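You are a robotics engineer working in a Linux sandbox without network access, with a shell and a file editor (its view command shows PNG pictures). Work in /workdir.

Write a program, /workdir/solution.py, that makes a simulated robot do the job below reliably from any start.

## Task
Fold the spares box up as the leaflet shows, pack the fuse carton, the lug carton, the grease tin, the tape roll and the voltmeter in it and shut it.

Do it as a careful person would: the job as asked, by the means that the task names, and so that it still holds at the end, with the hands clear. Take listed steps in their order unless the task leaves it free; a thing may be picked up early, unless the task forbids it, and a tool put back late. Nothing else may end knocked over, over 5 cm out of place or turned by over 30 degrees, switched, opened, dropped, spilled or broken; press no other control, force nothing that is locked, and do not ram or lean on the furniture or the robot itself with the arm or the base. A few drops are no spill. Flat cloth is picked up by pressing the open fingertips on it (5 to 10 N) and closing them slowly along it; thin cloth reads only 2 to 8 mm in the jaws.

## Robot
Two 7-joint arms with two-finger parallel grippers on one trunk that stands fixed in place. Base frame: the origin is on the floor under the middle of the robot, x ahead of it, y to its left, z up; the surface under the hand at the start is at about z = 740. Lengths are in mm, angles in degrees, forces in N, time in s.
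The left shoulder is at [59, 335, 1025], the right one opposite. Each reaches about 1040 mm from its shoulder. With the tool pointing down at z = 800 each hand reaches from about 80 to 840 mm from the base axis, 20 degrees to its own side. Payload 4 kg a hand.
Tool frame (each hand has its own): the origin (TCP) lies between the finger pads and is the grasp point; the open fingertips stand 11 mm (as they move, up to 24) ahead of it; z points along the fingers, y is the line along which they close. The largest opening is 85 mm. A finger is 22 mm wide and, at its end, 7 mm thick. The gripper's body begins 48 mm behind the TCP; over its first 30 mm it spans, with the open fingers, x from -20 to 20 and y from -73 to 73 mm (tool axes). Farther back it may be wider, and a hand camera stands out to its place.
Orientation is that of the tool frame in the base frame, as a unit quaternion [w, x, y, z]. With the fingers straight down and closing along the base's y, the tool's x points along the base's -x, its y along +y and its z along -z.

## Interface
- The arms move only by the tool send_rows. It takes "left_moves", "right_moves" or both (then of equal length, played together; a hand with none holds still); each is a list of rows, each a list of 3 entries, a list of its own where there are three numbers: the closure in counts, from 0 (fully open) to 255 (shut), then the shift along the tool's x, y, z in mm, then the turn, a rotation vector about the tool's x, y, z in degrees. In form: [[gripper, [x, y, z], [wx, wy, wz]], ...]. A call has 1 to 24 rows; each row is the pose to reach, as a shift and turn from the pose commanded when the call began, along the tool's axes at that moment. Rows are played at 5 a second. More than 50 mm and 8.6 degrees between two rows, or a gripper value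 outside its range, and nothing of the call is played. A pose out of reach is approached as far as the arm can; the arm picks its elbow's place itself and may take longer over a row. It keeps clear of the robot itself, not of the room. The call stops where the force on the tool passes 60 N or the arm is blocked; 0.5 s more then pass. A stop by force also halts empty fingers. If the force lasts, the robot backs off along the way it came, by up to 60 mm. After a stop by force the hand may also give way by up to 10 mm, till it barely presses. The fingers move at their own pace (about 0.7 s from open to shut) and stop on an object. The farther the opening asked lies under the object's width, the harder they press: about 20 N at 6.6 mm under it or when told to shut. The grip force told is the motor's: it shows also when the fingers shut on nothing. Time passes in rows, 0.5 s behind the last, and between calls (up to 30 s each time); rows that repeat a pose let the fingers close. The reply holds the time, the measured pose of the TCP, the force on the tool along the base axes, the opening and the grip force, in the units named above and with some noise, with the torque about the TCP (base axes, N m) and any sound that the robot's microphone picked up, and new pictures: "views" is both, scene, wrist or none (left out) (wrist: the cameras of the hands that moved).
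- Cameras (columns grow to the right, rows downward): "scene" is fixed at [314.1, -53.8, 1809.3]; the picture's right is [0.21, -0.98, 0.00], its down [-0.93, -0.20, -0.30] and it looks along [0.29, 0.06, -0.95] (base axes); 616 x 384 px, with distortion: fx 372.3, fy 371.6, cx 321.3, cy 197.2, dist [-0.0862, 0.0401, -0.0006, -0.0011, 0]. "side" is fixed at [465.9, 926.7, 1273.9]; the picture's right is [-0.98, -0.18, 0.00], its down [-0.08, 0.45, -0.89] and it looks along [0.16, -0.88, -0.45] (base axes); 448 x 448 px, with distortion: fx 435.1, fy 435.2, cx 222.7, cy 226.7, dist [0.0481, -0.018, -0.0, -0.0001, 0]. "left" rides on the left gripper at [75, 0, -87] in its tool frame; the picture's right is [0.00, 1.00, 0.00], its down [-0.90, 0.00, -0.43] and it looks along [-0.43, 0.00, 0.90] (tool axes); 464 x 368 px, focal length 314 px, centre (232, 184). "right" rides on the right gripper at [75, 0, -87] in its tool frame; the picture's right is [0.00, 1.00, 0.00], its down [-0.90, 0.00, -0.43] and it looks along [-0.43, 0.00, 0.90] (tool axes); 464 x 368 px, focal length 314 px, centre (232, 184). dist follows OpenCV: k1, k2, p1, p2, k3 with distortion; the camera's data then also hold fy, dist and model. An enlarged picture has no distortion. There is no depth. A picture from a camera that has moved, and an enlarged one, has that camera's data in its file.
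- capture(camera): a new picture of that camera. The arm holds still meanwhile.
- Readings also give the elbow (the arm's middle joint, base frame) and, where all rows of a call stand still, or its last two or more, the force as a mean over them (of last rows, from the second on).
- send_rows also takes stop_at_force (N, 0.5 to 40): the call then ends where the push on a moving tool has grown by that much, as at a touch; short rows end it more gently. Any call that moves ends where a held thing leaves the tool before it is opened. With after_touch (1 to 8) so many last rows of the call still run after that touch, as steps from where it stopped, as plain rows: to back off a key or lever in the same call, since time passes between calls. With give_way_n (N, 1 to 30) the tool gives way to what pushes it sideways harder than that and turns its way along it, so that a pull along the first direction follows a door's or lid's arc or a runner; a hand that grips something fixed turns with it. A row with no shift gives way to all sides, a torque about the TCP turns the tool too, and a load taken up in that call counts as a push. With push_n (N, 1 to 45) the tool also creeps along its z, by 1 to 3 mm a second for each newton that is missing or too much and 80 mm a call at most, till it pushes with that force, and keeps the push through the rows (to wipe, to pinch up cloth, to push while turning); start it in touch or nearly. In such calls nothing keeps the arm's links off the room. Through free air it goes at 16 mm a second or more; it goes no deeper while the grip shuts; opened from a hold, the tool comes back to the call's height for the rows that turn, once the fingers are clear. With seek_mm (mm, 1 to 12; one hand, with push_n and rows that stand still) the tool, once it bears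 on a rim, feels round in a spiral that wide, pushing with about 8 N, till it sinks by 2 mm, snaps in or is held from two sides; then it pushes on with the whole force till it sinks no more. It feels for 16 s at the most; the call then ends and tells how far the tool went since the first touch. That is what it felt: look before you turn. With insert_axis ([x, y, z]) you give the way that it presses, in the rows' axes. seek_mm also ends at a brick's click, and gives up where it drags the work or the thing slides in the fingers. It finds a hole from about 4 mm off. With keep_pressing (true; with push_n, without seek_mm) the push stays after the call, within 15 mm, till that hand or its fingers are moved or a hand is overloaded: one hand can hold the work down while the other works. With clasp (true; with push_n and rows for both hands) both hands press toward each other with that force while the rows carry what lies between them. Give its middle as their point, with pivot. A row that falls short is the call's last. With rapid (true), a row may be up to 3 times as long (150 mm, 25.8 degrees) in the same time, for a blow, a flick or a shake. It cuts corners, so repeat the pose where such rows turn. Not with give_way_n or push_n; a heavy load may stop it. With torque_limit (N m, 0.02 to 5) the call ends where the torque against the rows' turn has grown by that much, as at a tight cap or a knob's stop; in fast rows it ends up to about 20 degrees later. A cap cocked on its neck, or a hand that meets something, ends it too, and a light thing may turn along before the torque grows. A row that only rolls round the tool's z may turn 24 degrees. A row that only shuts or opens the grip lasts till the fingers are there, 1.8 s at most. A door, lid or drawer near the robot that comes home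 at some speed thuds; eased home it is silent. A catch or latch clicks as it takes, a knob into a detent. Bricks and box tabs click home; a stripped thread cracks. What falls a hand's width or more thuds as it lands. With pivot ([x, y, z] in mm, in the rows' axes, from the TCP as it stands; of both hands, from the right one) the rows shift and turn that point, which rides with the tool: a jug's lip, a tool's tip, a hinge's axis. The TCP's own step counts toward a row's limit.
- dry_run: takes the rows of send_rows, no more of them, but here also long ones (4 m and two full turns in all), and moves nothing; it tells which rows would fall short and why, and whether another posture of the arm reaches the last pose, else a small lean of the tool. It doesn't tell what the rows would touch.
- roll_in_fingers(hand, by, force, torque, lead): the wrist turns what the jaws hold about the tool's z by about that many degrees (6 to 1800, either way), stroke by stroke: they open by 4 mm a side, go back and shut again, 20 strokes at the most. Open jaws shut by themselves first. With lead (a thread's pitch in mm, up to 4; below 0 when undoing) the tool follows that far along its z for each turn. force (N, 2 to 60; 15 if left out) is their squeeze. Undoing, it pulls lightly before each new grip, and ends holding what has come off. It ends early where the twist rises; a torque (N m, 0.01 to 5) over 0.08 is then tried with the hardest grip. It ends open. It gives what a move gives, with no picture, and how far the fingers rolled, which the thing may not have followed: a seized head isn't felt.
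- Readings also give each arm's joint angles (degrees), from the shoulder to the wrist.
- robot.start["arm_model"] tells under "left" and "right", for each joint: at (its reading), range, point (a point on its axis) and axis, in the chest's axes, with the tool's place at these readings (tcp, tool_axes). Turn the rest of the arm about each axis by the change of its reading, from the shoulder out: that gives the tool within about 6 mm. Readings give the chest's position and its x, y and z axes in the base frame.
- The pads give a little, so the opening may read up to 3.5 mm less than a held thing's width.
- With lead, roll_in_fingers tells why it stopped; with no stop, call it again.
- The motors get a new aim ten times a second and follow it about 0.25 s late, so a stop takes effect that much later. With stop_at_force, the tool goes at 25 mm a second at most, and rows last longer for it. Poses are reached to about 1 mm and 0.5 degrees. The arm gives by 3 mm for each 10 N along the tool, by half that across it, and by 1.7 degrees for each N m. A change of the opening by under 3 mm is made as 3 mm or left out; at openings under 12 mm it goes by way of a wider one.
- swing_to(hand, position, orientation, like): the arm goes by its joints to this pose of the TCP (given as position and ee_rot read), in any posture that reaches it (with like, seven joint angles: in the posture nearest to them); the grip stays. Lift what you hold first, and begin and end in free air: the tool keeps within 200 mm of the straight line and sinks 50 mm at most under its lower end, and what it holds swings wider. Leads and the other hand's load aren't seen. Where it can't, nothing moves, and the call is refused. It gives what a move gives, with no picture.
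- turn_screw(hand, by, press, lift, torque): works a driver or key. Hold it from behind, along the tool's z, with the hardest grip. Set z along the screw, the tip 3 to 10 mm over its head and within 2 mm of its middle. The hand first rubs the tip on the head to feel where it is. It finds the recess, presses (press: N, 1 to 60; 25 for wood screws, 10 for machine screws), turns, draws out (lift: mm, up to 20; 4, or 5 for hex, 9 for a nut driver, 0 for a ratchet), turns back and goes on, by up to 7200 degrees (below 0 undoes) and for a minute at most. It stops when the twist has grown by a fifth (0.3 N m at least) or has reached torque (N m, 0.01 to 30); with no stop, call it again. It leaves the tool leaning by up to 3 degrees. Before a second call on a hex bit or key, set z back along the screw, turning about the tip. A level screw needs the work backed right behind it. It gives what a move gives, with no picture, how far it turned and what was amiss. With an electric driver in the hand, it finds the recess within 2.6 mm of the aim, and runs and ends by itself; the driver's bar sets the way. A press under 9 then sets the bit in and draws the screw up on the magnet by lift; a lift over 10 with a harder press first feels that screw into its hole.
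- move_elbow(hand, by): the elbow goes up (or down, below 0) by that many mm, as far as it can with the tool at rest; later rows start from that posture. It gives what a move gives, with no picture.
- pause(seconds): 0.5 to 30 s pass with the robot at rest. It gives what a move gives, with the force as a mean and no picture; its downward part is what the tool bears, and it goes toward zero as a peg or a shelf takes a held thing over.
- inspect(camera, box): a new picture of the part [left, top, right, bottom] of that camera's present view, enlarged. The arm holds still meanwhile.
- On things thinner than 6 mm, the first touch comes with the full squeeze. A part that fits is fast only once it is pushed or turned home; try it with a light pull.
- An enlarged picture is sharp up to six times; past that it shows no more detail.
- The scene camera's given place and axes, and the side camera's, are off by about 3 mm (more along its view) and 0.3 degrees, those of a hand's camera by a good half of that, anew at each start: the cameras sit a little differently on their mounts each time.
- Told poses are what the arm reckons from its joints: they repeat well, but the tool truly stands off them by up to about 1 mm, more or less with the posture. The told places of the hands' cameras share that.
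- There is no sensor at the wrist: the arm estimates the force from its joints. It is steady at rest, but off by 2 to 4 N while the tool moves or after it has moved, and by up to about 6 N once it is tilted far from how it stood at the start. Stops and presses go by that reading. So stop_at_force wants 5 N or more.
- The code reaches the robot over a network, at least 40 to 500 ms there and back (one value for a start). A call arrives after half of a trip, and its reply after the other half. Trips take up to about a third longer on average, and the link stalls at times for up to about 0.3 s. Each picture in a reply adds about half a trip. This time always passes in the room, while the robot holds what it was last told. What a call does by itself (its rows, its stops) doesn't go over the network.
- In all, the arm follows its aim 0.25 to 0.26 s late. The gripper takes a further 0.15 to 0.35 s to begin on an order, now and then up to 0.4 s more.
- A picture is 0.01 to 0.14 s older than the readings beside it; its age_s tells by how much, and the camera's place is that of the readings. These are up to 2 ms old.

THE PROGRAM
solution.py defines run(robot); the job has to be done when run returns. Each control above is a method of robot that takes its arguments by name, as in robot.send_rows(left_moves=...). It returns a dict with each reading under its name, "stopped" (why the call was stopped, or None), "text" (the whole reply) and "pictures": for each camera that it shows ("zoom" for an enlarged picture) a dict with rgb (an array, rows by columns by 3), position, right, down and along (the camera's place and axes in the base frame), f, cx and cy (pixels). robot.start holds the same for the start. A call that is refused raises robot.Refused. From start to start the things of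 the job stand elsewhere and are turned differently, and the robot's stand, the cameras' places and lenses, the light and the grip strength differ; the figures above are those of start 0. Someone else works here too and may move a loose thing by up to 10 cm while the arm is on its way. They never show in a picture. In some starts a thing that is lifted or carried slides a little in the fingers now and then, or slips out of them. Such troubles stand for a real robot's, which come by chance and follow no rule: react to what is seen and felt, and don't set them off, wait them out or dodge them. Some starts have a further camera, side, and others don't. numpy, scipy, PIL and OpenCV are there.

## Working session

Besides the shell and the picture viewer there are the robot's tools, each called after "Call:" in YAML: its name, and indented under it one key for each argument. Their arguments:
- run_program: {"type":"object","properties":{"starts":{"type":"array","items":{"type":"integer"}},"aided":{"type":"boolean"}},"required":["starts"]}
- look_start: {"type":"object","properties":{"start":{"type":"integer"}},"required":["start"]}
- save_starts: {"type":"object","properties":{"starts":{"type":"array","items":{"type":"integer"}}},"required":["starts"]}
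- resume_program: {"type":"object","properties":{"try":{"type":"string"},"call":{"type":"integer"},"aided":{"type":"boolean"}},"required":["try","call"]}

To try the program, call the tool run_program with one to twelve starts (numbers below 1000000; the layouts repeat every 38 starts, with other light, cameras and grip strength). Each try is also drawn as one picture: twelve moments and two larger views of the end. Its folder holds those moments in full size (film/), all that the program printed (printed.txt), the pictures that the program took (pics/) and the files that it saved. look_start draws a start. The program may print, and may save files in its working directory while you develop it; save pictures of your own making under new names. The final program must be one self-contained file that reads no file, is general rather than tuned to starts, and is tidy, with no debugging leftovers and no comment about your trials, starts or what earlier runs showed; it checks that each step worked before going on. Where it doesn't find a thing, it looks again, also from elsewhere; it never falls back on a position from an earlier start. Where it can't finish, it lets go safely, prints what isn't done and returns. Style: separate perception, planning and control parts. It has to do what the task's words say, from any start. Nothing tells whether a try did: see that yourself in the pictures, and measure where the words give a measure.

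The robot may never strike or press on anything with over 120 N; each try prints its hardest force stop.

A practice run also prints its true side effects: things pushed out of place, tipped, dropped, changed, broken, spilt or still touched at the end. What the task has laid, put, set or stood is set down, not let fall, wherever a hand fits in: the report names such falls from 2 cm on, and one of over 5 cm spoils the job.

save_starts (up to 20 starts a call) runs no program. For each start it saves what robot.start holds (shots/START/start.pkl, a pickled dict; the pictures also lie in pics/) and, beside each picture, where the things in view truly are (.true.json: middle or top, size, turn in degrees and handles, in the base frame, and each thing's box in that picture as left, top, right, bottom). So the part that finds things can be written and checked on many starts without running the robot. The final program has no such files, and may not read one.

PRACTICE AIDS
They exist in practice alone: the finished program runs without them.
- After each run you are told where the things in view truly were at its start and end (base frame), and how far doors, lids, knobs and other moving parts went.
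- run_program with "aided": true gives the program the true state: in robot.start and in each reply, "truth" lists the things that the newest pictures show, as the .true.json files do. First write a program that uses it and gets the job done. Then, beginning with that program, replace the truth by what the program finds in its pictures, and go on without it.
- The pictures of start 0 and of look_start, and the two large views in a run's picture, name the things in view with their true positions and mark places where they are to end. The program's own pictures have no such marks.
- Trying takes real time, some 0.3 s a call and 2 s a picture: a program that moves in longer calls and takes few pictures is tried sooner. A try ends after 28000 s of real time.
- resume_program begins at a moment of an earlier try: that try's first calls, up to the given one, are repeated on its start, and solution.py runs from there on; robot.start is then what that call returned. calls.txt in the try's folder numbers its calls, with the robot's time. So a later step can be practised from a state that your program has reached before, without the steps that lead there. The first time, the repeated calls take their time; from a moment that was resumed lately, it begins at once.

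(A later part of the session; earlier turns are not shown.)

View /workdir/runs/046_start52/film.png

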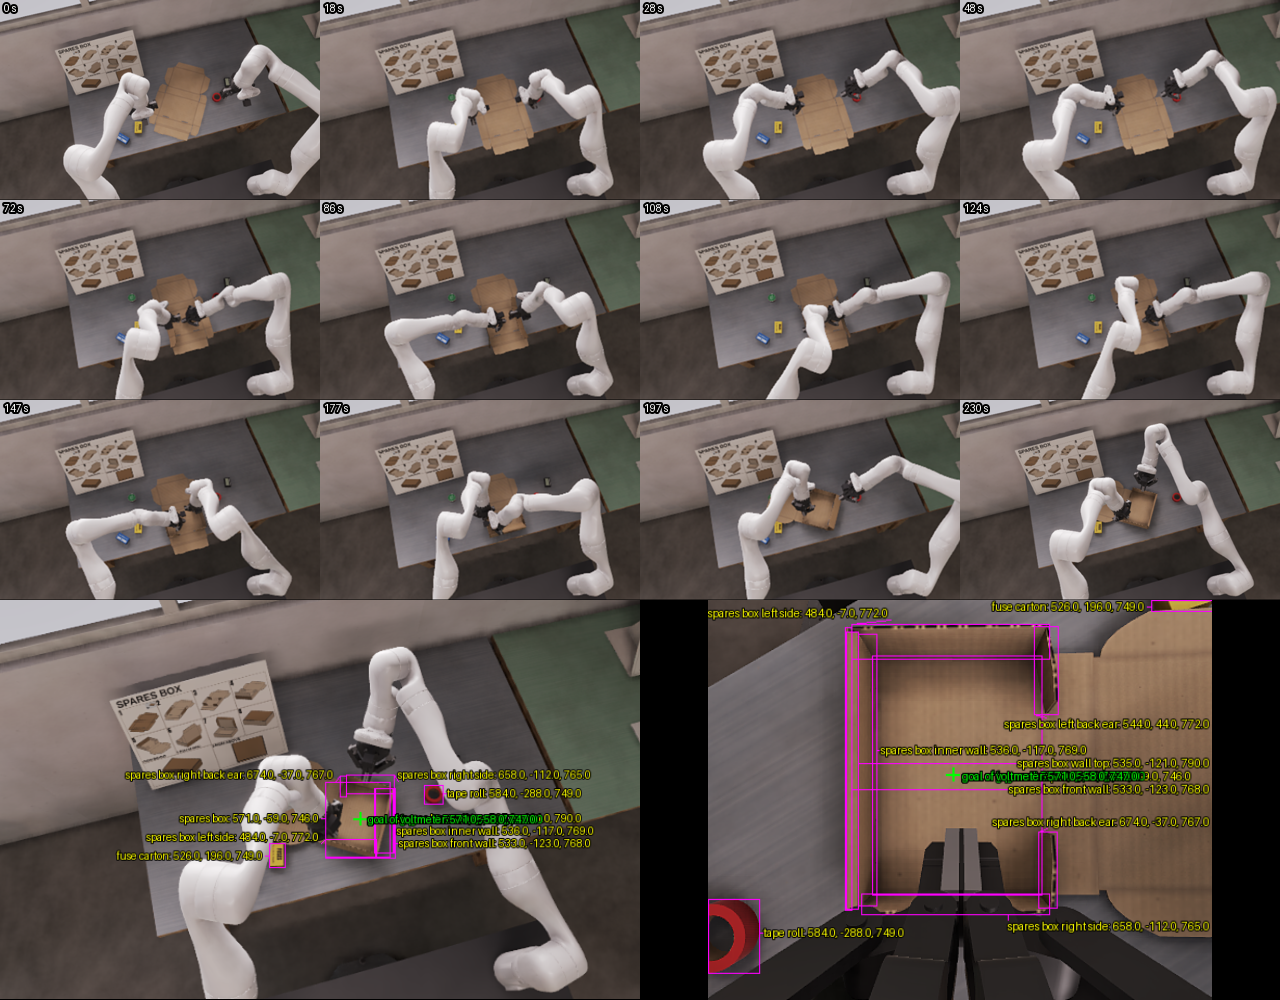

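```bash
cd /workdir; wc -l d3/*.py; cat d3/fold.py
```

```text
  107 d3/ctrl.py
   27 d3/dbg.py
   40 d3/dbg2.py
  257 d3/fold.py
   84 d3/geom.py
  349 d3/job.py
    3 d3/mk.py
   76 d3/mock.py
  100 d3/model.py
  145 d3/plan.py
   81 d3/poses.py
    5 d3/r1.py
    9 d3/res.py
  348 d3/see.py
   30 d3/trueeyes.py
 1661 total

# ======================================================================== control: the folds


class Hands:
    """Both hands, moved in the frame of something that lies on the table."""

    def __init__(self, arms, frame):
        self.arms, self.frame = arms, frame

    def aim(self, s):
        return self.frame.inverse() * self.arms.aim[s]

    def go(self, ways, step=48):
        self.arms.move({s: [self.frame * pose for pose in way] for s, way in ways.items()}, step)

    def reach(self, ways, height=90):
        """Like go, with a free way to over each hand's first pose before it."""
        self.go({s: self.free_way(s, way[0], height) + way for s, way in ways.items()})

    def free_way(self, s, pose, height):
        """A transit that lasts long enough for the fingers to take their new opening."""
        way = transit(s, self.aim(s), pose, height)
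        if way[0].grip == pose.grip:
            return way
        lift, whole = (len(self.arms.rows(s, [self.frame * step for step in part])) for part in (way[:1], way))
        return way + way[-1:] * (GRIP_ROWS + lift - whole)


def holding(s, x, lean=45):
    return pressing(vec(x, 0, CARD), hand(s, INWARD, lean))


def scooping(s, point, lean=35):
    """The part-open hand with its lower finger as a wedge under a side."""
    return jaw(point, hand(s, AWAY, lean), s * X, 40)


def tilt_by_edge(hands):
    """Raise the flat blank by its right edge; that starts the crease of the left side.

    One fingertip lifts the edge a little by friction. The hand then rolls, so that the other finger
    hangs lower, and turns that one against the edge, which can no longer slip off its end.
    """
    def at(angle, turn=8, roll=0, reach=241):
        point = vec(reach * cos(angle) - SIDE + max(0, -42 * sin(turn)), 35, reach * sin(angle) - 0.5)
        R = rotation(UP * turn) @ hand(RIGHT, INWARD, 0, roll)
        return placed(point, R, [11, 21, tip_depth(36)], closure(36))
    hands.reach({LEFT: holding(LEFT, -SIDE), RIGHT: [at(0, reach=260).shifted(0, 0, z) for z in (20, 8)]})
    lift = [at(0, reach=reach) for reach in span(257, 241, 4)] + [at(angle) for angle in (0, 0.5, 1, 2, 3.5, 5)]
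    change = [at(5, 8, roll) for roll in (4, 8, 12, 16)] + [at(5, turn, 16) for turn in (4, 0, -4, -8)]
    tilt = [at(angle, -8, min(16, 3 * angle)) for angle in (*span(7, 42, 2.5), *[42] * 5, *span(39, 0.5, 3.5))]
    hands.go({RIGHT: lift + change + tilt + [at(0.5, -8, 0, 267)]})


def tilt_by_side(hands, s):
    """Raise the blank by its started side; that starts the crease of the other."""
    far = Crease((-s * SIDE, 0, 4), s * X)
    hands.reach({-s: holding(-s, -s * SIDE), s: [scooping(s, vec(s * 160, 0, z)) for z in (20, 4)]})
    angles = [*span(3, 45, 4), *[45] * 6, *span(41, 3, 5)]
    hands.go({s: [scooping(s, vec(s * x, 0, 4)) for x in (146, 135)]
              + [scooping(s, far.at(angle, 230, -CARD / 2)) for angle in angles]
              + [scooping(s, vec(s * x, 0, 4)) for x in (137, 160)]})


def fold_side(hands, s):
    """Fold a started side far over and hold it there, so that it springs back to upright."""
    side = Crease((s * SIDE, 0, CARD / 2), s * X)

    def at(angle):
        return scooping(s, side.at(angle, 35), np.interp(angle, [125, 160], [35, 22]))
    hands.reach({-s: holding(-s, 0), s: [scooping(s, vec(s * 160, 0, z)) for z in (20, 4)]})
    hands.go({s: [scooping(s, vec(s * x, 0, 4)) for x in (148, 137)] + [at(angle) for angle in span(15, 160, 10)]})
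    hands.arms.wait(3.5)
    hands.go({s: [at(angle) for angle in span(148, 80, 14)] + [at(80).shifted(s * 20, 0, 5)]})


def fold_ear(hands, s, end):
    """Fold in the front (end = -1) or the back ear of a raised side."""
    ear, R = Crease((s * (SIDE + 1), end * 70.6, 14), end * Y, -s * X), hand(s, AWAY)
    radius = 42 - 2 * end
    ways = {s: [ear.push(-30, radius, R, 10)]}
    hold = holding(-s, -s * 5, 40)
    if np.linalg.norm(hands.aim(-s).p - hold[-1].p) > 3:
        ways[-s] = hold
    hands.reach(ways, 80)
    hands.go({s: [ear.push(angle, radius, R) for angle in span(-20, 158, 14)]})
    hands.arms.wait(3.5)
    hands.go({s: [ear.push(angle, radius, R) for angle in span(143, 80, 21)] + [ear.push(80, radius, R, 6)]})


ROLLER, HOLDER = RIGHT, LEFT    # the hand that rolls the front wall and the one that holds the box meanwhile
ROLL_X = HOLDER * 62            # where the wall is rolled


def front_hand(toward):
    """The turn of the hand at the front wall; it leans clear of its own shoulder and of the other arm."""
    return hand(ROLLER, INWARD, 17.5 - toward, toward)


def holding_side(lift=0, grip=SHUT, height=10):
    """The pinch on a side, with the box rolled by that angle about the foot of the other side."""
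    point = vec(HOLDER * (2 * SIDE * cos(lift) - SIDE), 32, height + 2 * SIDE * sin(lift))
    return placed(point, hand(HOLDER, AWAY, 0, -18), grip=grip)


def take_side(hands, front_way):
    over = holding_side(grip=closure(50))
    hands.reach({ROLLER: front_way, HOLDER: [over.shifted(HOLDER * 3, 0, 35), over.shifted(HOLDER, 0, 0)]})
    hands.go({HOLDER: [holding_side()]})


def roll_front_wall(hands):
    """Raise the front wall and crease its top and inner part over the ears. The side stays pinched."""
    ready = touching(vec(ROLL_X, -194, CARD), UP, front_hand(35))
    take_side(hands, [ready])
    lowering = [holding_side(lift) for lift in (12, 8, 4, 1)] + [holding_side(height=z) for z in (3, -4)]
    hands.go({HOLDER: [holding_side(lift) for lift in (2, 5, 9, 12, 12, 12)] + lowering,
              ROLLER: [ready.shifted(0, y, 0) for y in (0, 0, 0, 0, 6, 12, 17, 22, 27, 32, 32, 32)]})
    wall = Crease((ROLL_X, -END, CARD / 2), -Y)
    top = Crease((ROLL_X, -END, RIM - CARD / 2), -Y)
    inner = Crease((ROLL_X, -67.4, RIM - CARD / 2), -Y)
    hands.go({ROLLER: [wall.push(angle, 80, front_hand(35)) for angle in span(16, 90, 9)]
              + [top.push(90 + angle, 42, front_hand(35 - 35 * angle / 90)) for angle in span(0, 90, 12)]
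              + [inner.push(180 + angle, 35, front_hand(0)) for angle in span(0, 54, 6)]})
    hands.arms.wait(2)
    hands.go({ROLLER: [inner.push(angle, 35, front_hand(0)) for angle in (210, 180)]
              + [placed(vec(ROLL_X, y, z), front_hand(lean)) for y, z, lean in ((-50, 75, 5), (-80, 90, 12), (-110, 95, 20))]})


def squeeze_front_wall(hands):
    """Catch the rolled wall in the jaws and squeeze it together, so that the tabs come over the slots."""
    def at(y, z, lean, opening=42):
        return jaw(vec(ROLL_X, y, z + abs(2.5 - lean / 7)), front_hand(lean), -Y, opening)
    catch = [at(y, z, 25) for y, z in ((-140, 80), (-135, 60), (-125, 45), (-110, 42), (-95, 42), (-84, 42), (-76, 41))]
    sink = [at(-75.3, z, lean) for z, lean in ((36, 22), (31, 18), (27, 14), (23, 10), (18, 6), (13, 3), (9, 0), (6, 0))]
    hands.go({ROLLER: catch + sink})
    squeeze = [at(-75.5, z, 0, opening) for opening, z in ((36, 6), (30, 6), (24, 7), (18, 8), (12, 8), (0, 8))]
    hands.go({ROLLER: [pose for pose in squeeze for _ in range(4)]})
    thickness = hands.arms.opening(ROLLER)
    hands.go({ROLLER: [squeeze[-1].gripping(closure(45))], HOLDER: [holding_side(grip=closure(40))]})
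    return thickness


def press_tabs(hands):
    """Press on the wall's top, so that the tabs click into their slots."""
    hands.reach({ROLLER: [touching(vec(0, -70, z), UP, front_hand(0)) for z in (56, 48, 42, 36, 36, 60)]}, 75)


def make_front_wall(hands, rolled):
    if rolled:
        take_side(hands, [placed(vec(ROLL_X, -120, 95), front_hand(20))])
        hands.go({HOLDER: [holding_side(height=z) for z in (3, -4)]})
    else:
        roll_front_wall(hands)
    squeeze_front_wall(hands)
    press_tabs(hands)


FRONT, BACK = LEFT, RIGHT       # the hands at the front wall and at the lid, while the lid is worked on


def fold_flap(hands):
    """Raise the back wall by the lid's flap, then pinch the flap and fold it in."""
    hold = placed(vec(FRONT * 30, -70.7, 12), hand(FRONT, INWARD))
    x = BACK * 40

    def pitched(angle):
        return hinged(vec(0, -END - CARD / 2, 0), X, angle)

    def hook(pitch, back, opening):
        edge = (pitched(pitch) * folded({'back wall': back})['back wall']).at([x, 295.7, 0])
        return jaw(edge - 24 * UP, hand(BACK, OUTWARD, 28), Y, opening)

    def pinch(back, lid, flap, grip=SHUT):
        point = folded({'back wall': back, 'lid': lid, 'lid flap': flap})['lid flap'].at([x, FLAP_CREASE + 15, CARD / 2])
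        return placed(point, rotation(X * (back + lid + flap - 90)) @ hand(BACK, OUTWARD, 28), grip=grip)
    hands.reach({FRONT: [hold.shifted(0, 0, z).gripping(closure(40)) for z in (45, 0)],
                 BACK: [hook(40, 0, 80).shifted(0, 32, 12)]})
    hands.go({FRONT: [hold]})
    hands.go({FRONT: [pitched(angle) * hold for angle in span(0, 40, 8)]})
    path = [(40 * (1 - t), 75 * t) for t in span(0, 1, 0.1)] + [(0, 83), (0, 91), (0, 99)]
    openings = np.linspace(80, 30, len(path))
    hands.go({BACK: [hook(40, 0, 80).shifted(0, 8, 0)] + [hook(*step, w) for step, w in zip(path, openings)],
              FRONT: [pitched(pitch) * hold for pitch, _ in path[:1] + path]})
    hands.go({BACK: [pinch(88, 12, 0)] * 4})
    hands.go({BACK: [pinch(88 - 83 * t, 12 - 12 * t, 108 * t) for t in span(0, 1, 0.08)]})
    hands.arms.wait(2)
    hands.go({BACK: [pinch(5 + 15 * t, 0, 108 - 38 * t) for t in span(0.2, 1, 0.2)]})
    hands.go({BACK: [pinch(20, 0, 70, closure(70))], FRONT: [hold.gripping(closure(40))]})
    hands.go({BACK: [pinch(20, 0, 70, closure(70)).shifted(BACK * 50, -20, 80)], FRONT: [hands.aim(FRONT).shifted(0, 0, 70)]})


def fold_wing(hands, s, back):
    """Lay a finger under a wing of the hovering lid, press the lid flat and fold the wing far over."""
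    R = hand(s, INWARD, 35, 25)

    def at(angle, gap=0):
        y = np.interp(angle, [45, 120], [185, 208])
        return Crease((s * WING_CREASE, y, CARD / 2), s * X).push(angle, 27, R, gap)

    def on_lid(angle):
        point = folded({'back wall': angle})['lid'].at([-s * 12, 200, CARD])
        return touching(point, UP, hand(-s, INWARD, 40, 15))
    under = grounded(at(33), 1.5)
    hands.reach({s: [under.shifted(s * 25, 0, 0), under], -s: [on_lid(back + 15)]}, 110)
    hands.go({-s: [on_lid(angle) for angle in span(back + 5, 1, 7)] + [on_lid(0).shifted(0, 0, z) for z in (-6, -13)]})
    hands.go({s: [at(angle) for angle in span(45, 175, 13)]})
    hands.arms.wait(3.5)
    back_off = [at(angle) for angle in span(160, 80, 20)] + [at(80, 15), at(80, 15).shifted(s * 10, 0, 20)]
    hands.go({s: back_off, -s: [hands.aim(-s)] * (len(back_off) - 1) + [on_lid(angle) for angle in (-2, 1, 5, 10, 16, 25)]})


def lid_frame(back, lid):
    return folded({'back wall': back, 'lid': lid})['lid']


def lower_lid(hands, back, lid):
    """With the front wall held down, push the back wall up and the lid over, till its wings are in the box."""
    R = hand(BACK, INWARD, 50)
    flank = np.vstack([TIP_CORNERS] + [TIP_CORNERS[[0, 3, 4, 7]] - depth * UP for depth in range(1, 32)])

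    def push(back, lid):
        frame = lid_frame(back, lid)
        point = frame.at([BACK * 76, LID_CREASE + np.interp(back + lid, [15, 90], [105, 90]), 0])
        pose, normal = placed(point, R), frame.R[:, 2]
        points = pose.at(flank)
        return pose.shifted(-normal * ((points[np.abs(points[:, 0]) < 98.5] - point) @ normal).max())
    under = grounded(push(back, lid), 2)
    hold = [placed(vec(BACK * 10, -END, RIM + z), hand(FRONT, AWAY, 0, 38), TIP - 5 * X) for z in (12, 2, -8, -16)]
    hands.reach({BACK: [under.shifted(BACK * 50, 0, 0), under], FRONT: hold}, 110)
    for way in [push(angle, lid) for angle in span(back, 90, 8)], [push(90, angle) for angle in span(lid + 6, 58, 6)]:
        if hands.arms.force(FRONT)[2] < 10:
            raise Blocked('the front wall is not held')
        hands.go({BACK: way})
    hands.go({FRONT: [hold[1], hold[1].shifted(0, -30, 30), hold[1].shifted(0, -65, 65)]})


def fork(lid, along, gap=0, lean=38, opening=39):
    """The open hand astride the flap's crease: one fingertip on the lid, the other in front of the flap."""
    point = lid_frame(90, lid).at([0, FLAP_CREASE + along, -gap])
    return jaw(point, hand(FRONT, INWARD, 0, lean - 90 + lid), Y, opening)


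def tuck_flap(hands):
    """Take the lid over, back the box from behind, turn the flap in behind the front wall and press the lid shut."""
    stop = touching(vec(0, END + CARD / 2, 22), Y, hand(BACK, AWAY, 25))
    hands.reach({FRONT: [fork(56, -13, 25, 48), fork(58, -13, 10, 46), fork(62, -13, 0, 42), fork(66, -13)]}, 130)
    here = hands.aim(BACK)
    hands.go({BACK: [here.shifted(0, 8, 15), here.shifted(0, 70, 20)]})
    hands.reach({BACK: [stop.shifted(0, 14, 45), stop.shifted(0, 10, 0), stop]}, 100)
    hands.go({FRONT: [fork(66, along) for along in span(-18, -42, 5)] + [fork(lid, -42) for lid in (69, 72, 75, 78, 80)]})
    turn_out = [(33, 39), (28, 39), (24, 39), (20, 43), (15, 50), (10, 62), (10, 75)]       # clear of the rim, then open
    hands.go({FRONT: [fork(80, -42, 0, *step) for step in turn_out] + [fork(lid, -42, 0, 90 - lid, 75) for lid in (83, 86, 89, 91, 93)]})
    hands.arms.wait(2.5)
    hands.go({FRONT: [hands.aim(FRONT).shifted(0, y, z) for y, z in ((0, 10), (0, 50), (-30, 120), (-30, 190))],
              BACK: [stop, stop.shifted(0, 12, 0), stop.shifted(BACK * 150, 15, 10), stop.shifted(BACK * 160, 0, 200)]})
```

```bash
cd /workdir; cat d3/ctrl.py; cat d3/job.py
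```

```text
# ======================================================================== control

GRIP_ROWS = 7       # rows that the fingers may need to follow an order
TOUCH = 12          # the force in N that counts as a touch


class Blocked(Exception):
    """A move ended early: something was in the way, or a pose was out of reach."""


class Arms:
    """Moves the hands through poses of the base frame and keeps track of what they were last told."""

    def __init__(self, robot):
        self.robot, self.reply, self.clicks = robot, robot.start, 0
        self.aim = {s: self.measured(s).gripping(closure(min(85, self.opening(s)))) for s in NAME}

    def measured(self, s):
        w, x, y, z = self.reply[NAME[s] + '_ee_rot']
        return Pose(self.reply[NAME[s] + '_position'], Rotation.from_quat([x, y, z, w]).as_matrix())

    def force(self, s):
        return vec(*self.reply[NAME[s] + '_contact_force'])

    def opening(self, s):
        return self.reply[NAME[s] + '_opening']

    def joints(self, s):
        return vec(*self.reply[NAME[s] + '_joint angles'])

    def call(self, control, **arguments):
        self.reply = getattr(self.robot, control)(**arguments)
        self.clicks += sum(line.count('click') for line in self.reply['text'].split('\n') if 'heard' in line)

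    def wait(self, seconds):
        self.call('pause', seconds=seconds)

    def picture(self, camera):
        return self.robot.capture(camera=camera)['pictures'][camera]

    def rows(self, s, way, step=48):
        """The way cut into rows that are short enough."""
        rows, a = [], self.aim[s]
        for b in way:
            turn, shift = rotvec(a.R.T @ b.R), b.p - a.p
            only_rolls = np.linalg.norm(shift) < 0.01 and np.hypot(*turn[:2]) < 0.01
            count = max(np.linalg.norm(shift) / step, np.linalg.norm(turn) / (23 if only_rolls else 8.4))
            count = max(1, int(np.ceil(count - 1e-6)))
            grip = a.grip if b.grip is None else b.grip
            rows += [Pose(a.p + shift * k, a.R @ rotation(turn * k), grip) for k in np.arange(1, count + 1) / count]
            a = rows[-1]
        return rows

    def move(self, ways, step=48):
        """Play a way for one hand, or for each at the same time."""
        rows = {s: self.rows(s, way, step) for s, way in ways.items()}
        for _ in range(12):
            count = max(map(len, rows.values()))
            rows = {s: r + [r[-1]] * (count - len(r)) for s, r in rows.items()}
            aims = dict(self.aim)
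            played = self.send({s: r[:24] for s, r in rows.items()})
            if played == count:
                return
            rest = {s: rows[s][played:] if s in rows else [aims[s]] for s in NAME
                    if s in rows or self.reply['stopped']}
            rows = {s: self.rows(s, way, step) for s, way in rest.items()}
        raise Blocked('the move keeps being stopped')

    def feel(self, s, pose):
        """Move one hand slowly toward a pose till it touches something; returns how far it fell short."""
        try:
            self.send({s: self.rows(s, [pose], 12)}, stop_at_force=TOUCH)
        except Blocked:
            pass
        return np.linalg.norm(self.aim[s].p - pose.p)

    def send(self, rows, **options):
        """Play one call; returns how many of its rows are done."""
        moves = {}
        for s, poses in rows.items():
            steps = [self.aim[s].inverse() * pose for pose in poses]
            moves[NAME[s] + '_moves'] = [[q.grip, q.p.tolist(), rotvec(q.R).tolist()] for q in steps]
        self.call('send_rows', **moves, **options)
        played, stopped = len(poses), self.reply['stopped']
        if stopped:
            row = re.search(r'row (\d+)', stopped)
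            played = int(row.group(1)) - 1 if row else 0
        for s in NAME:
            told = rows[s][min(played, len(poses) - 1)] if s in rows else self.aim[s]
            short = NAME[s] + ' hand out of reach' in self.reply['text']
            self.aim[s] = self.measured(s).gripping(told.grip) if stopped or short else told
        if stopped and 'left the tool' not in stopped:
            raise Blocked(stopped.split(';')[0])
        if 'out of reach' in self.reply['text']:
            raise Blocked('a pose is out of reach')
        return played

    def swing(self, s, pose, like):
        """Take up the pose, in free air, in the posture nearest to those joint angles."""
        x, y, z, w = Rotation.from_matrix(pose.R).as_quat()
        try:
            self.call('swing_to', hand=NAME[s], position=pose.p.tolist(), orientation=[w, x, y, z], like=list(like))
        except self.robot.Refused:
            return
        self.aim[s] = self.measured(s).gripping(self.aim[s].grip) if self.reply['stopped'] else pose


# ======================================================================== control: looking, sliding and carrying

POSTURE = vec(-9, 21, 0, 75, -25, 88, 101)      # joint angles for the first lookout with the elbow up
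LOOKOUTS = [(250, 520), (420, 470), (310, 600), (170, 440)]     # aside and ahead of the robot
HOVER = 95                                      # height of the fingertips while a spare is looked at or carried
GRASP = 6                                       # height of the fingertips over the foot of a held spare


def lookout(s, number=0):
    aside, ahead = LOOKOUTS[number % len(LOOKOUTS)]
    return placed(vec(s * aside, ahead, 340), hand(s, INWARD, 25), grip=OPEN)


def take_posture(arms):
    """Bring both hands high over the table, cameras inward, elbows up and wrists the right way round."""
    hands, ways = Hands(arms, WORK), {}
    for s in NAME:
        here = hands.aim(s)
        here = here.shifted(0, 0, max(0, 240 - here.at(TIP)[2]))
        lean, heading = lean_and_heading(s, here.R)
        roll = min((INWARD - heading + k for k in (-360, 0, 360)), key=lambda roll: abs(arms.joints(s)[6] + roll - POSTURE[6]))
        ways[s] = [Pose(here.p, rotation(lean) @ hand(s, heading + part), OPEN) for part in span(0, roll, 92)] + [lookout(s)]
    hands.go(ways)
    settle_posture(arms)


def settle_posture(arms):
    for s in NAME:
        if np.abs(arms.joints(s) - POSTURE).max() > 25:
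            arms.swing(s, arms.aim[s], POSTURE)


def withdraw(arms):
    """Let go of whatever card is pinched and draw both hands back from the table."""
    hands = Hands(arms, WORK)
    hands.go({s: [hands.aim(s).gripping(closure(min(85, arms.opening(s) + 20))) if arms.opening(s) > 2 else hands.aim(s)]
              for s in NAME})
    back = {s: hands.aim(s) * Pose(-35 * UP, np.eye(3)) for s in NAME}
    hands.go({s: [back[s], back[s].shifted(0, 0, max(0, 130 - back[s].at(TIP)[2]))] for s in NAME})


def slide_blank(arms, first, last):
    """Hold the blank lightly between two fingers, by opposite edges, and slide it."""
    turn = wrap(last.yaw - first.yaw)
    quarter = rotation(UP * 90 * round((SQUARE - first.yaw - turn / 2) / 90))
    length = apart(first, last) + 2 * abs(turn)

    def at(s, t, gap, height=0.2):
        frame, outward = on_table(*between(first, last, t)), s * quarter @ X
        edge = max(HOLDS, key=lambda point: point @ outward)
        R = frame.R.T @ in_reach(s, frame * placed(edge, quarter @ hand(s, INWARD))).R
        return WORK.inverse() * frame * grounded(touching(edge + gap * outward, outward, R), height)
    hands = Hands(arms, WORK)
    hands.reach({s: [at(s, 0, 9, height) for height in (30, 8)] for s in NAME}, 60)
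    hands.go({s: [at(s, 0, gap) for gap in (9, 4, 0, -2.5)] + [at(s, t, -2.5) for t in span(0, 1, 15 / max(30, length))]
              + [at(s, 1, -2.5), at(s, 1, 3), at(s, 1, 9), at(s, 1, 9, 30)] for s in NAME})


class Carrier:
    """One hand that carries one spare."""

    def __init__(self, arms, eyes, s, name):
        self.arms, self.eyes, self.s, self.name = arms, eyes, s, name
        self.hands, self.spare = Hands(arms, WORK), SPARES[name]
        self.width = self.spare.width if self.spare.jaws else self.spare.length

    def over(self, spot, jaws, height, play):
        """The hand over a spot, with its fingertips at that height and its jaws that much wider than the spare."""
        pose = upright(self.s, spot.x, spot.y, height + tip_depth(self.width + max(play, 0)) - TIP[2], jaws)
        return WORK.inverse() * in_reach(self.s, pose).gripping(closure(self.width + play))

    def go(self, *way):
        self.hands.go({self.s: way})

    def feel(self, pose):
        return self.arms.feel(self.s, WORK * pose)

    def grip(self, play):
        self.go(self.hands.aim(self.s).gripping(closure(self.width + play)))

    def rise(self):
        here = self.hands.aim(self.s)
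        self.go(*(here.shifted(0, 0, t * (HOVER - here.at(TIP)[2])) for t in (0.17, 0.5, 1)))

    def holds(self):
        return abs(self.arms.opening(self.s) - self.width) < 4.5

    def take(self, jaws):
        """Pick the spare up, looking at it twice on the way down; tells whether it is held."""
        s, spot = self.s, self.eyes.spares[self.name]
        floor = self.eyes.floor(spot)
        play = 8 if floor else 14
        self.hands.reach({s: [self.over(spot, jaws, HOVER, play)], -s: [lookout(-s).shifted(-s * 50, 0, -100)]}, HOVER)
        for leeway, height in ((25, 55 if floor else 34), (8, floor + GRASP)):
            seen = self.eyes.look_at_spare(s, self.name, floor)
            if not seen or apart(seen, spot) > leeway:
                break
            jaws += 0 if self.spare.round else wrap(seen.yaw - spot.yaw, 180)
            spot = seen
            self.go(self.over(spot, jaws, min(self.hands.aim(s).at(TIP)[2], 55), play))
            if self.feel(self.over(spot, jaws, height, play)) > 3:
                break
        else:
            self.grip(-9)
            if self.holds():
                self.rise()
                return self.holds()
            self.grip(play)
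        self.rise()
        return False

    def put(self, goal, jaws):
        """Set the spare down at its goal, allowing for how it sits in the jaws; tells whether it is let go."""
        s, floor = self.s, self.eyes.floor(goal)
        self.hands.reach({s: [self.over(goal, jaws, 75, -9)]}, HOVER - 10)
        if not self.holds():
            return True
        seen = self.eyes.look_at_spare(s, self.name, 75 - GRASP)
        along = self.arms.aim[s].R[:2, 0]
        slid = np.subtract(seen[:2], goal[:2]) @ along if seen else 0
        if 3 < abs(slid) < 25:
            goal = Spot(*(goal[:2] - slid * along), goal.yaw)
        self.go(self.over(goal, jaws, 62 if floor else 30, -9))
        landed = self.feel(self.over(goal, jaws, floor + GRASP - 1, -9)) < 12
        if landed:
            self.grip(7)
        self.rise()
        return landed or not self.holds()


# ======================================================================== the job


class Unfinished(Exception):
    """The job can't be carried on."""


LID_STATES = [dict(zip(('back wall', 'lid', 'lid flap'), angles))
              for angles in ((88, 93, 85), (88, 58, 62), (45, 30, 70), (10, 15, 70))]


def both(*parts):
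    return [f'{NAME[s]} {part}' for s in NAME for part in parts]


class Job:
    def __init__(self, robot):
        self.arms = Arms(robot)
        self.eyes = Eyes(self.arms)

    @property
    def hands(self):
        return Hands(self.arms, on_table(*self.eyes.box))

    def angle(self, crease):
        return self.eyes.angles.get(crease, 0)

    def attempt(self, action, *arguments):
        """Carry out an action; if it is blocked, draw back, and leave it to the next look to judge."""
        try:
            return action(*arguments)
        except Blocked:
            withdraw(self.arms)

    # ---------------------------------------------------------------- looking

    def survey(self, wanted=()):
        """Look over the table, and again from elsewhere as long as the box or a wanted spare isn't found."""
        for number in range(len(LOOKOUTS) + 1):
            Hands(self.arms, WORK).reach({s: [lookout(s, number)] for s in NAME}, 110)
            if number == 0:
                settle_posture(self.arms)
            self.eyes.survey()
            missing = [name for name in wanted if name not in self.eyes.spares] + ['box'] * (not self.eyes.box)
            if not missing:
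                return
        raise Unfinished(f'the {missing[0]} is not found')

    def hover_over_box(self, y=60, height=190):
        self.hands.reach({s: [placed(vec(s * 100, y, height), hand(s, INWARD, 38))] for s in NAME}, 110)

    def overlook(self, *guesses, y=60, height=190):
        """Look down on the box from both sides, and measure its place and the creases that the guesses name."""
        for ahead, higher in ((0, 0), (-30, 70), (30, 30)):
            self.hover_over_box(y + ahead, height + higher)
            if min(self.arms.joints(s)[5] for s in NAME) < 0:
                self.survey()
                self.hover_over_box(y + ahead, height + higher)
            if self.eyes.look_at_box(*guesses):
                return
        raise Unfinished('the box is not seen well enough')

    # ---------------------------------------------------------------- moving things

    def carry(self, name, goal):
        """One try at bringing a spare to a goal; tells whether it is seen there."""
        eyes, origin = self.eyes, self.eyes.spares[name]
        s, pick, place = plan_grasp(name, eyes.spares, eyes.stand, eyes.box, goal, self.arms.aim)
        carrier = Carrier(self.arms, eyes, s, name)
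        if not carrier.take(pick):
            return False
        if not carrier.put(goal, place) and not carrier.put(origin, pick):
            raise Unfinished(f'the {name} could not be set down')
        seen = eyes.look_at_spare(s, name, eyes.floor(goal))
        return bool(seen) and apart(seen, goal) < 10

    def place_blank(self):
        """Slide the blank square in front of the robot, setting aside the spares that lie in its way."""
        eyes, route = self.eyes, []
        for _ in range(24):
            self.survey(SPARES)
            route = route or plan_route(eyes.box, eyes.spares, eyes.stand)[1:]
            here = eyes.box
            if len(route) > 1 and apart(here, route[0]) < 15 and abs(wrap(route[0].yaw - here.yaw)) < 5:
                route.pop(0)
            blockers, turn = in_the_way([here] + route, eyes.spares), abs(wrap(route[0].yaw - here.yaw))
            if blockers:
                self.attempt(self.carry, blockers[0], parking(blockers[0], eyes.spares, eyes.stand, [here] + route))
            elif apart(here, route[0]) > 15 or turn > 5:
                self.attempt(slide_blank, self.arms, here, between(here, route[0], 1 / np.ceil(max(turn, 1) / 45)))
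            else:
                return
        raise Unfinished('the blank could not be brought into place')

    def pack(self):
        packed = []
        for _ in range(16):
            left = [name for name in SPARES if name not in packed]
            if not left:
                self.overlook({})
                packed = self.eyes.look_into_box()
                if len(packed) == len(SPARES):
                    return
                continue
            name, box = left[0], self.eyes.box
            if name not in self.eyes.spares:
                self.survey([name])
            goal = Spot(*on_table(*box).at([*SPARES[name].place, 0])[:2], box.yaw + SPARES[name].yaw)
            if self.attempt(self.carry, name, goal):
                packed.append(name)
            else:
                self.overlook({})
        raise Unfinished('not all the spares are in the box')

    # ---------------------------------------------------------------- folding

    def fold_sides(self):
        """Start the crease of each side by tilting the blank about it, then fold both up."""
        sides = {s: NAME[s] + ' side' for s in NAME}
        self.hover_over_box()
        self.eyes.calibrate()
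        self.overlook(dict.fromkeys(sides.values(), 0))
        flat = dict(self.eyes.angles)
        for _ in range(8):
            started = [s for s in NAME if self.angle(sides[s]) - flat[sides[s]] >= 7]
            left = [s for s in NAME if self.angle(sides[s]) < 68]
            if not left:
                return
            expected = {side: self.angle(side) for side in sides.values()}
            if not started:
                self.attempt(tilt_by_edge, self.hands)
            elif len(started) == 1:
                self.attempt(tilt_by_side, self.hands, started[0])
            else:
                for s in left:
                    self.attempt(fold_side, self.hands, s)
                expected = {**dict.fromkeys(sides.values(), 84), **dict.fromkeys(both('front ear', 'back ear'), -12)}
            self.overlook(expected)
        raise Unfinished('the sides are not folded up')

    def fold_ears(self):
        for s in NAME:
            ears = {-1: NAME[s] + ' front ear', 1: NAME[s] + ' back ear'}
            for _ in range(3):
                for end in [end for end in ears if self.angle(ears[end]) < 65]:
                    self.attempt(fold_ear, self.hands, s, end)
                self.overlook({NAME[s] + ' side': 80, **dict.fromkeys(ears.values(), 88)})
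                if min(map(self.angle, ears.values())) >= 65:
                    break
            else:
                raise Unfinished(f'the {NAME[s]} ears are not folded in')

    def lock_front_wall(self):
        """Roll the front wall over the ears till its tabs click home and it stays upright by itself."""
        locked = {'front wall': 89, 'wall top': 82, 'inner wall': 97, **dict.fromkeys(both('side'), 89)}
        for _ in range(3):
            self.attempt(make_front_wall, self.hands, self.angle('front wall') > 30)
            self.overlook(locked)
            if self.angle('front wall') > 75:
                return
        raise Unfinished('the front wall is not locked')

    def fold_lid(self):
        """Fold the lid's flap and both of its wings in."""
        for part, usual, least in [('lid flap', 59, 35)] + [(wing, 87, 65) for wing in both('lid wing')]:
            for _ in range(3):
                if part == 'lid flap':
                    self.attempt(fold_flap, self.hands)
                else:
                    self.attempt(fold_wing, self.hands, LEFT if 'left' in part else RIGHT, self.angle('back wall'))
                self.overlook({part: usual, 'back wall': 17}, y=130)
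                if self.angle(part) >= least:
                    break
            else:
                raise Unfinished(f'the {part} is not folded')

    def lid_turn(self):
        """How far the lid has come over: 0 when it lies flat on the table, 180 when it is shut."""
        return self.angle('back wall') + self.angle('lid')

    def close_lid(self):
        """One try at shutting the box; the flap is tucked in only once the lid is seen to have come over."""
        if self.lid_turn() < 130:
            box = self.eyes.box
            lower_lid(self.hands, self.angle('back wall'), self.angle('lid'))
            if not self.eyes.look_at_box(*LID_STATES[1:]) or self.lid_turn() < 130:
                raise Blocked('the lid has not come over')
            if apart(box, self.eyes.box) < 6:       # it hasn't moved, and the look from above was the better one
                self.eyes.box = box
        tuck_flap(self.hands)

    def shut(self):
        for _ in range(3):
            self.attempt(self.close_lid)
            self.overlook(*LID_STATES, height=225)
            if self.lid_turn() > 170 and self.angle('lid flap') > 55:
                return
        raise Unfinished('the lid is not shut')

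    def begin(self):
        self.eyes.survey(self.arms.robot.start['pictures'])
        take_posture(self.arms)


def run(robot):
    job = Job(robot)
    steps = [('look round', job.begin), ('make room', job.place_blank), ('fold the sides', job.fold_sides),
             ('fold the ears', job.fold_ears), ('lock the front wall', job.lock_front_wall),
             ('fold the flap and the wings', job.fold_lid), ('pack the spares', job.pack), ('shut the lid', job.shut)]
    for number, (_, step) in enumerate(steps):
        try:
            step()
        except (Blocked, Unfinished, robot.Refused) as reason:
            print(f'Stopped: {reason}. Not done:', ', '.join(name for name, _ in steps[number:]))
            with contextlib.suppress(Blocked, robot.Refused):
                withdraw(job.arms)
            return
    print('The box is folded, packed and shut.')
```

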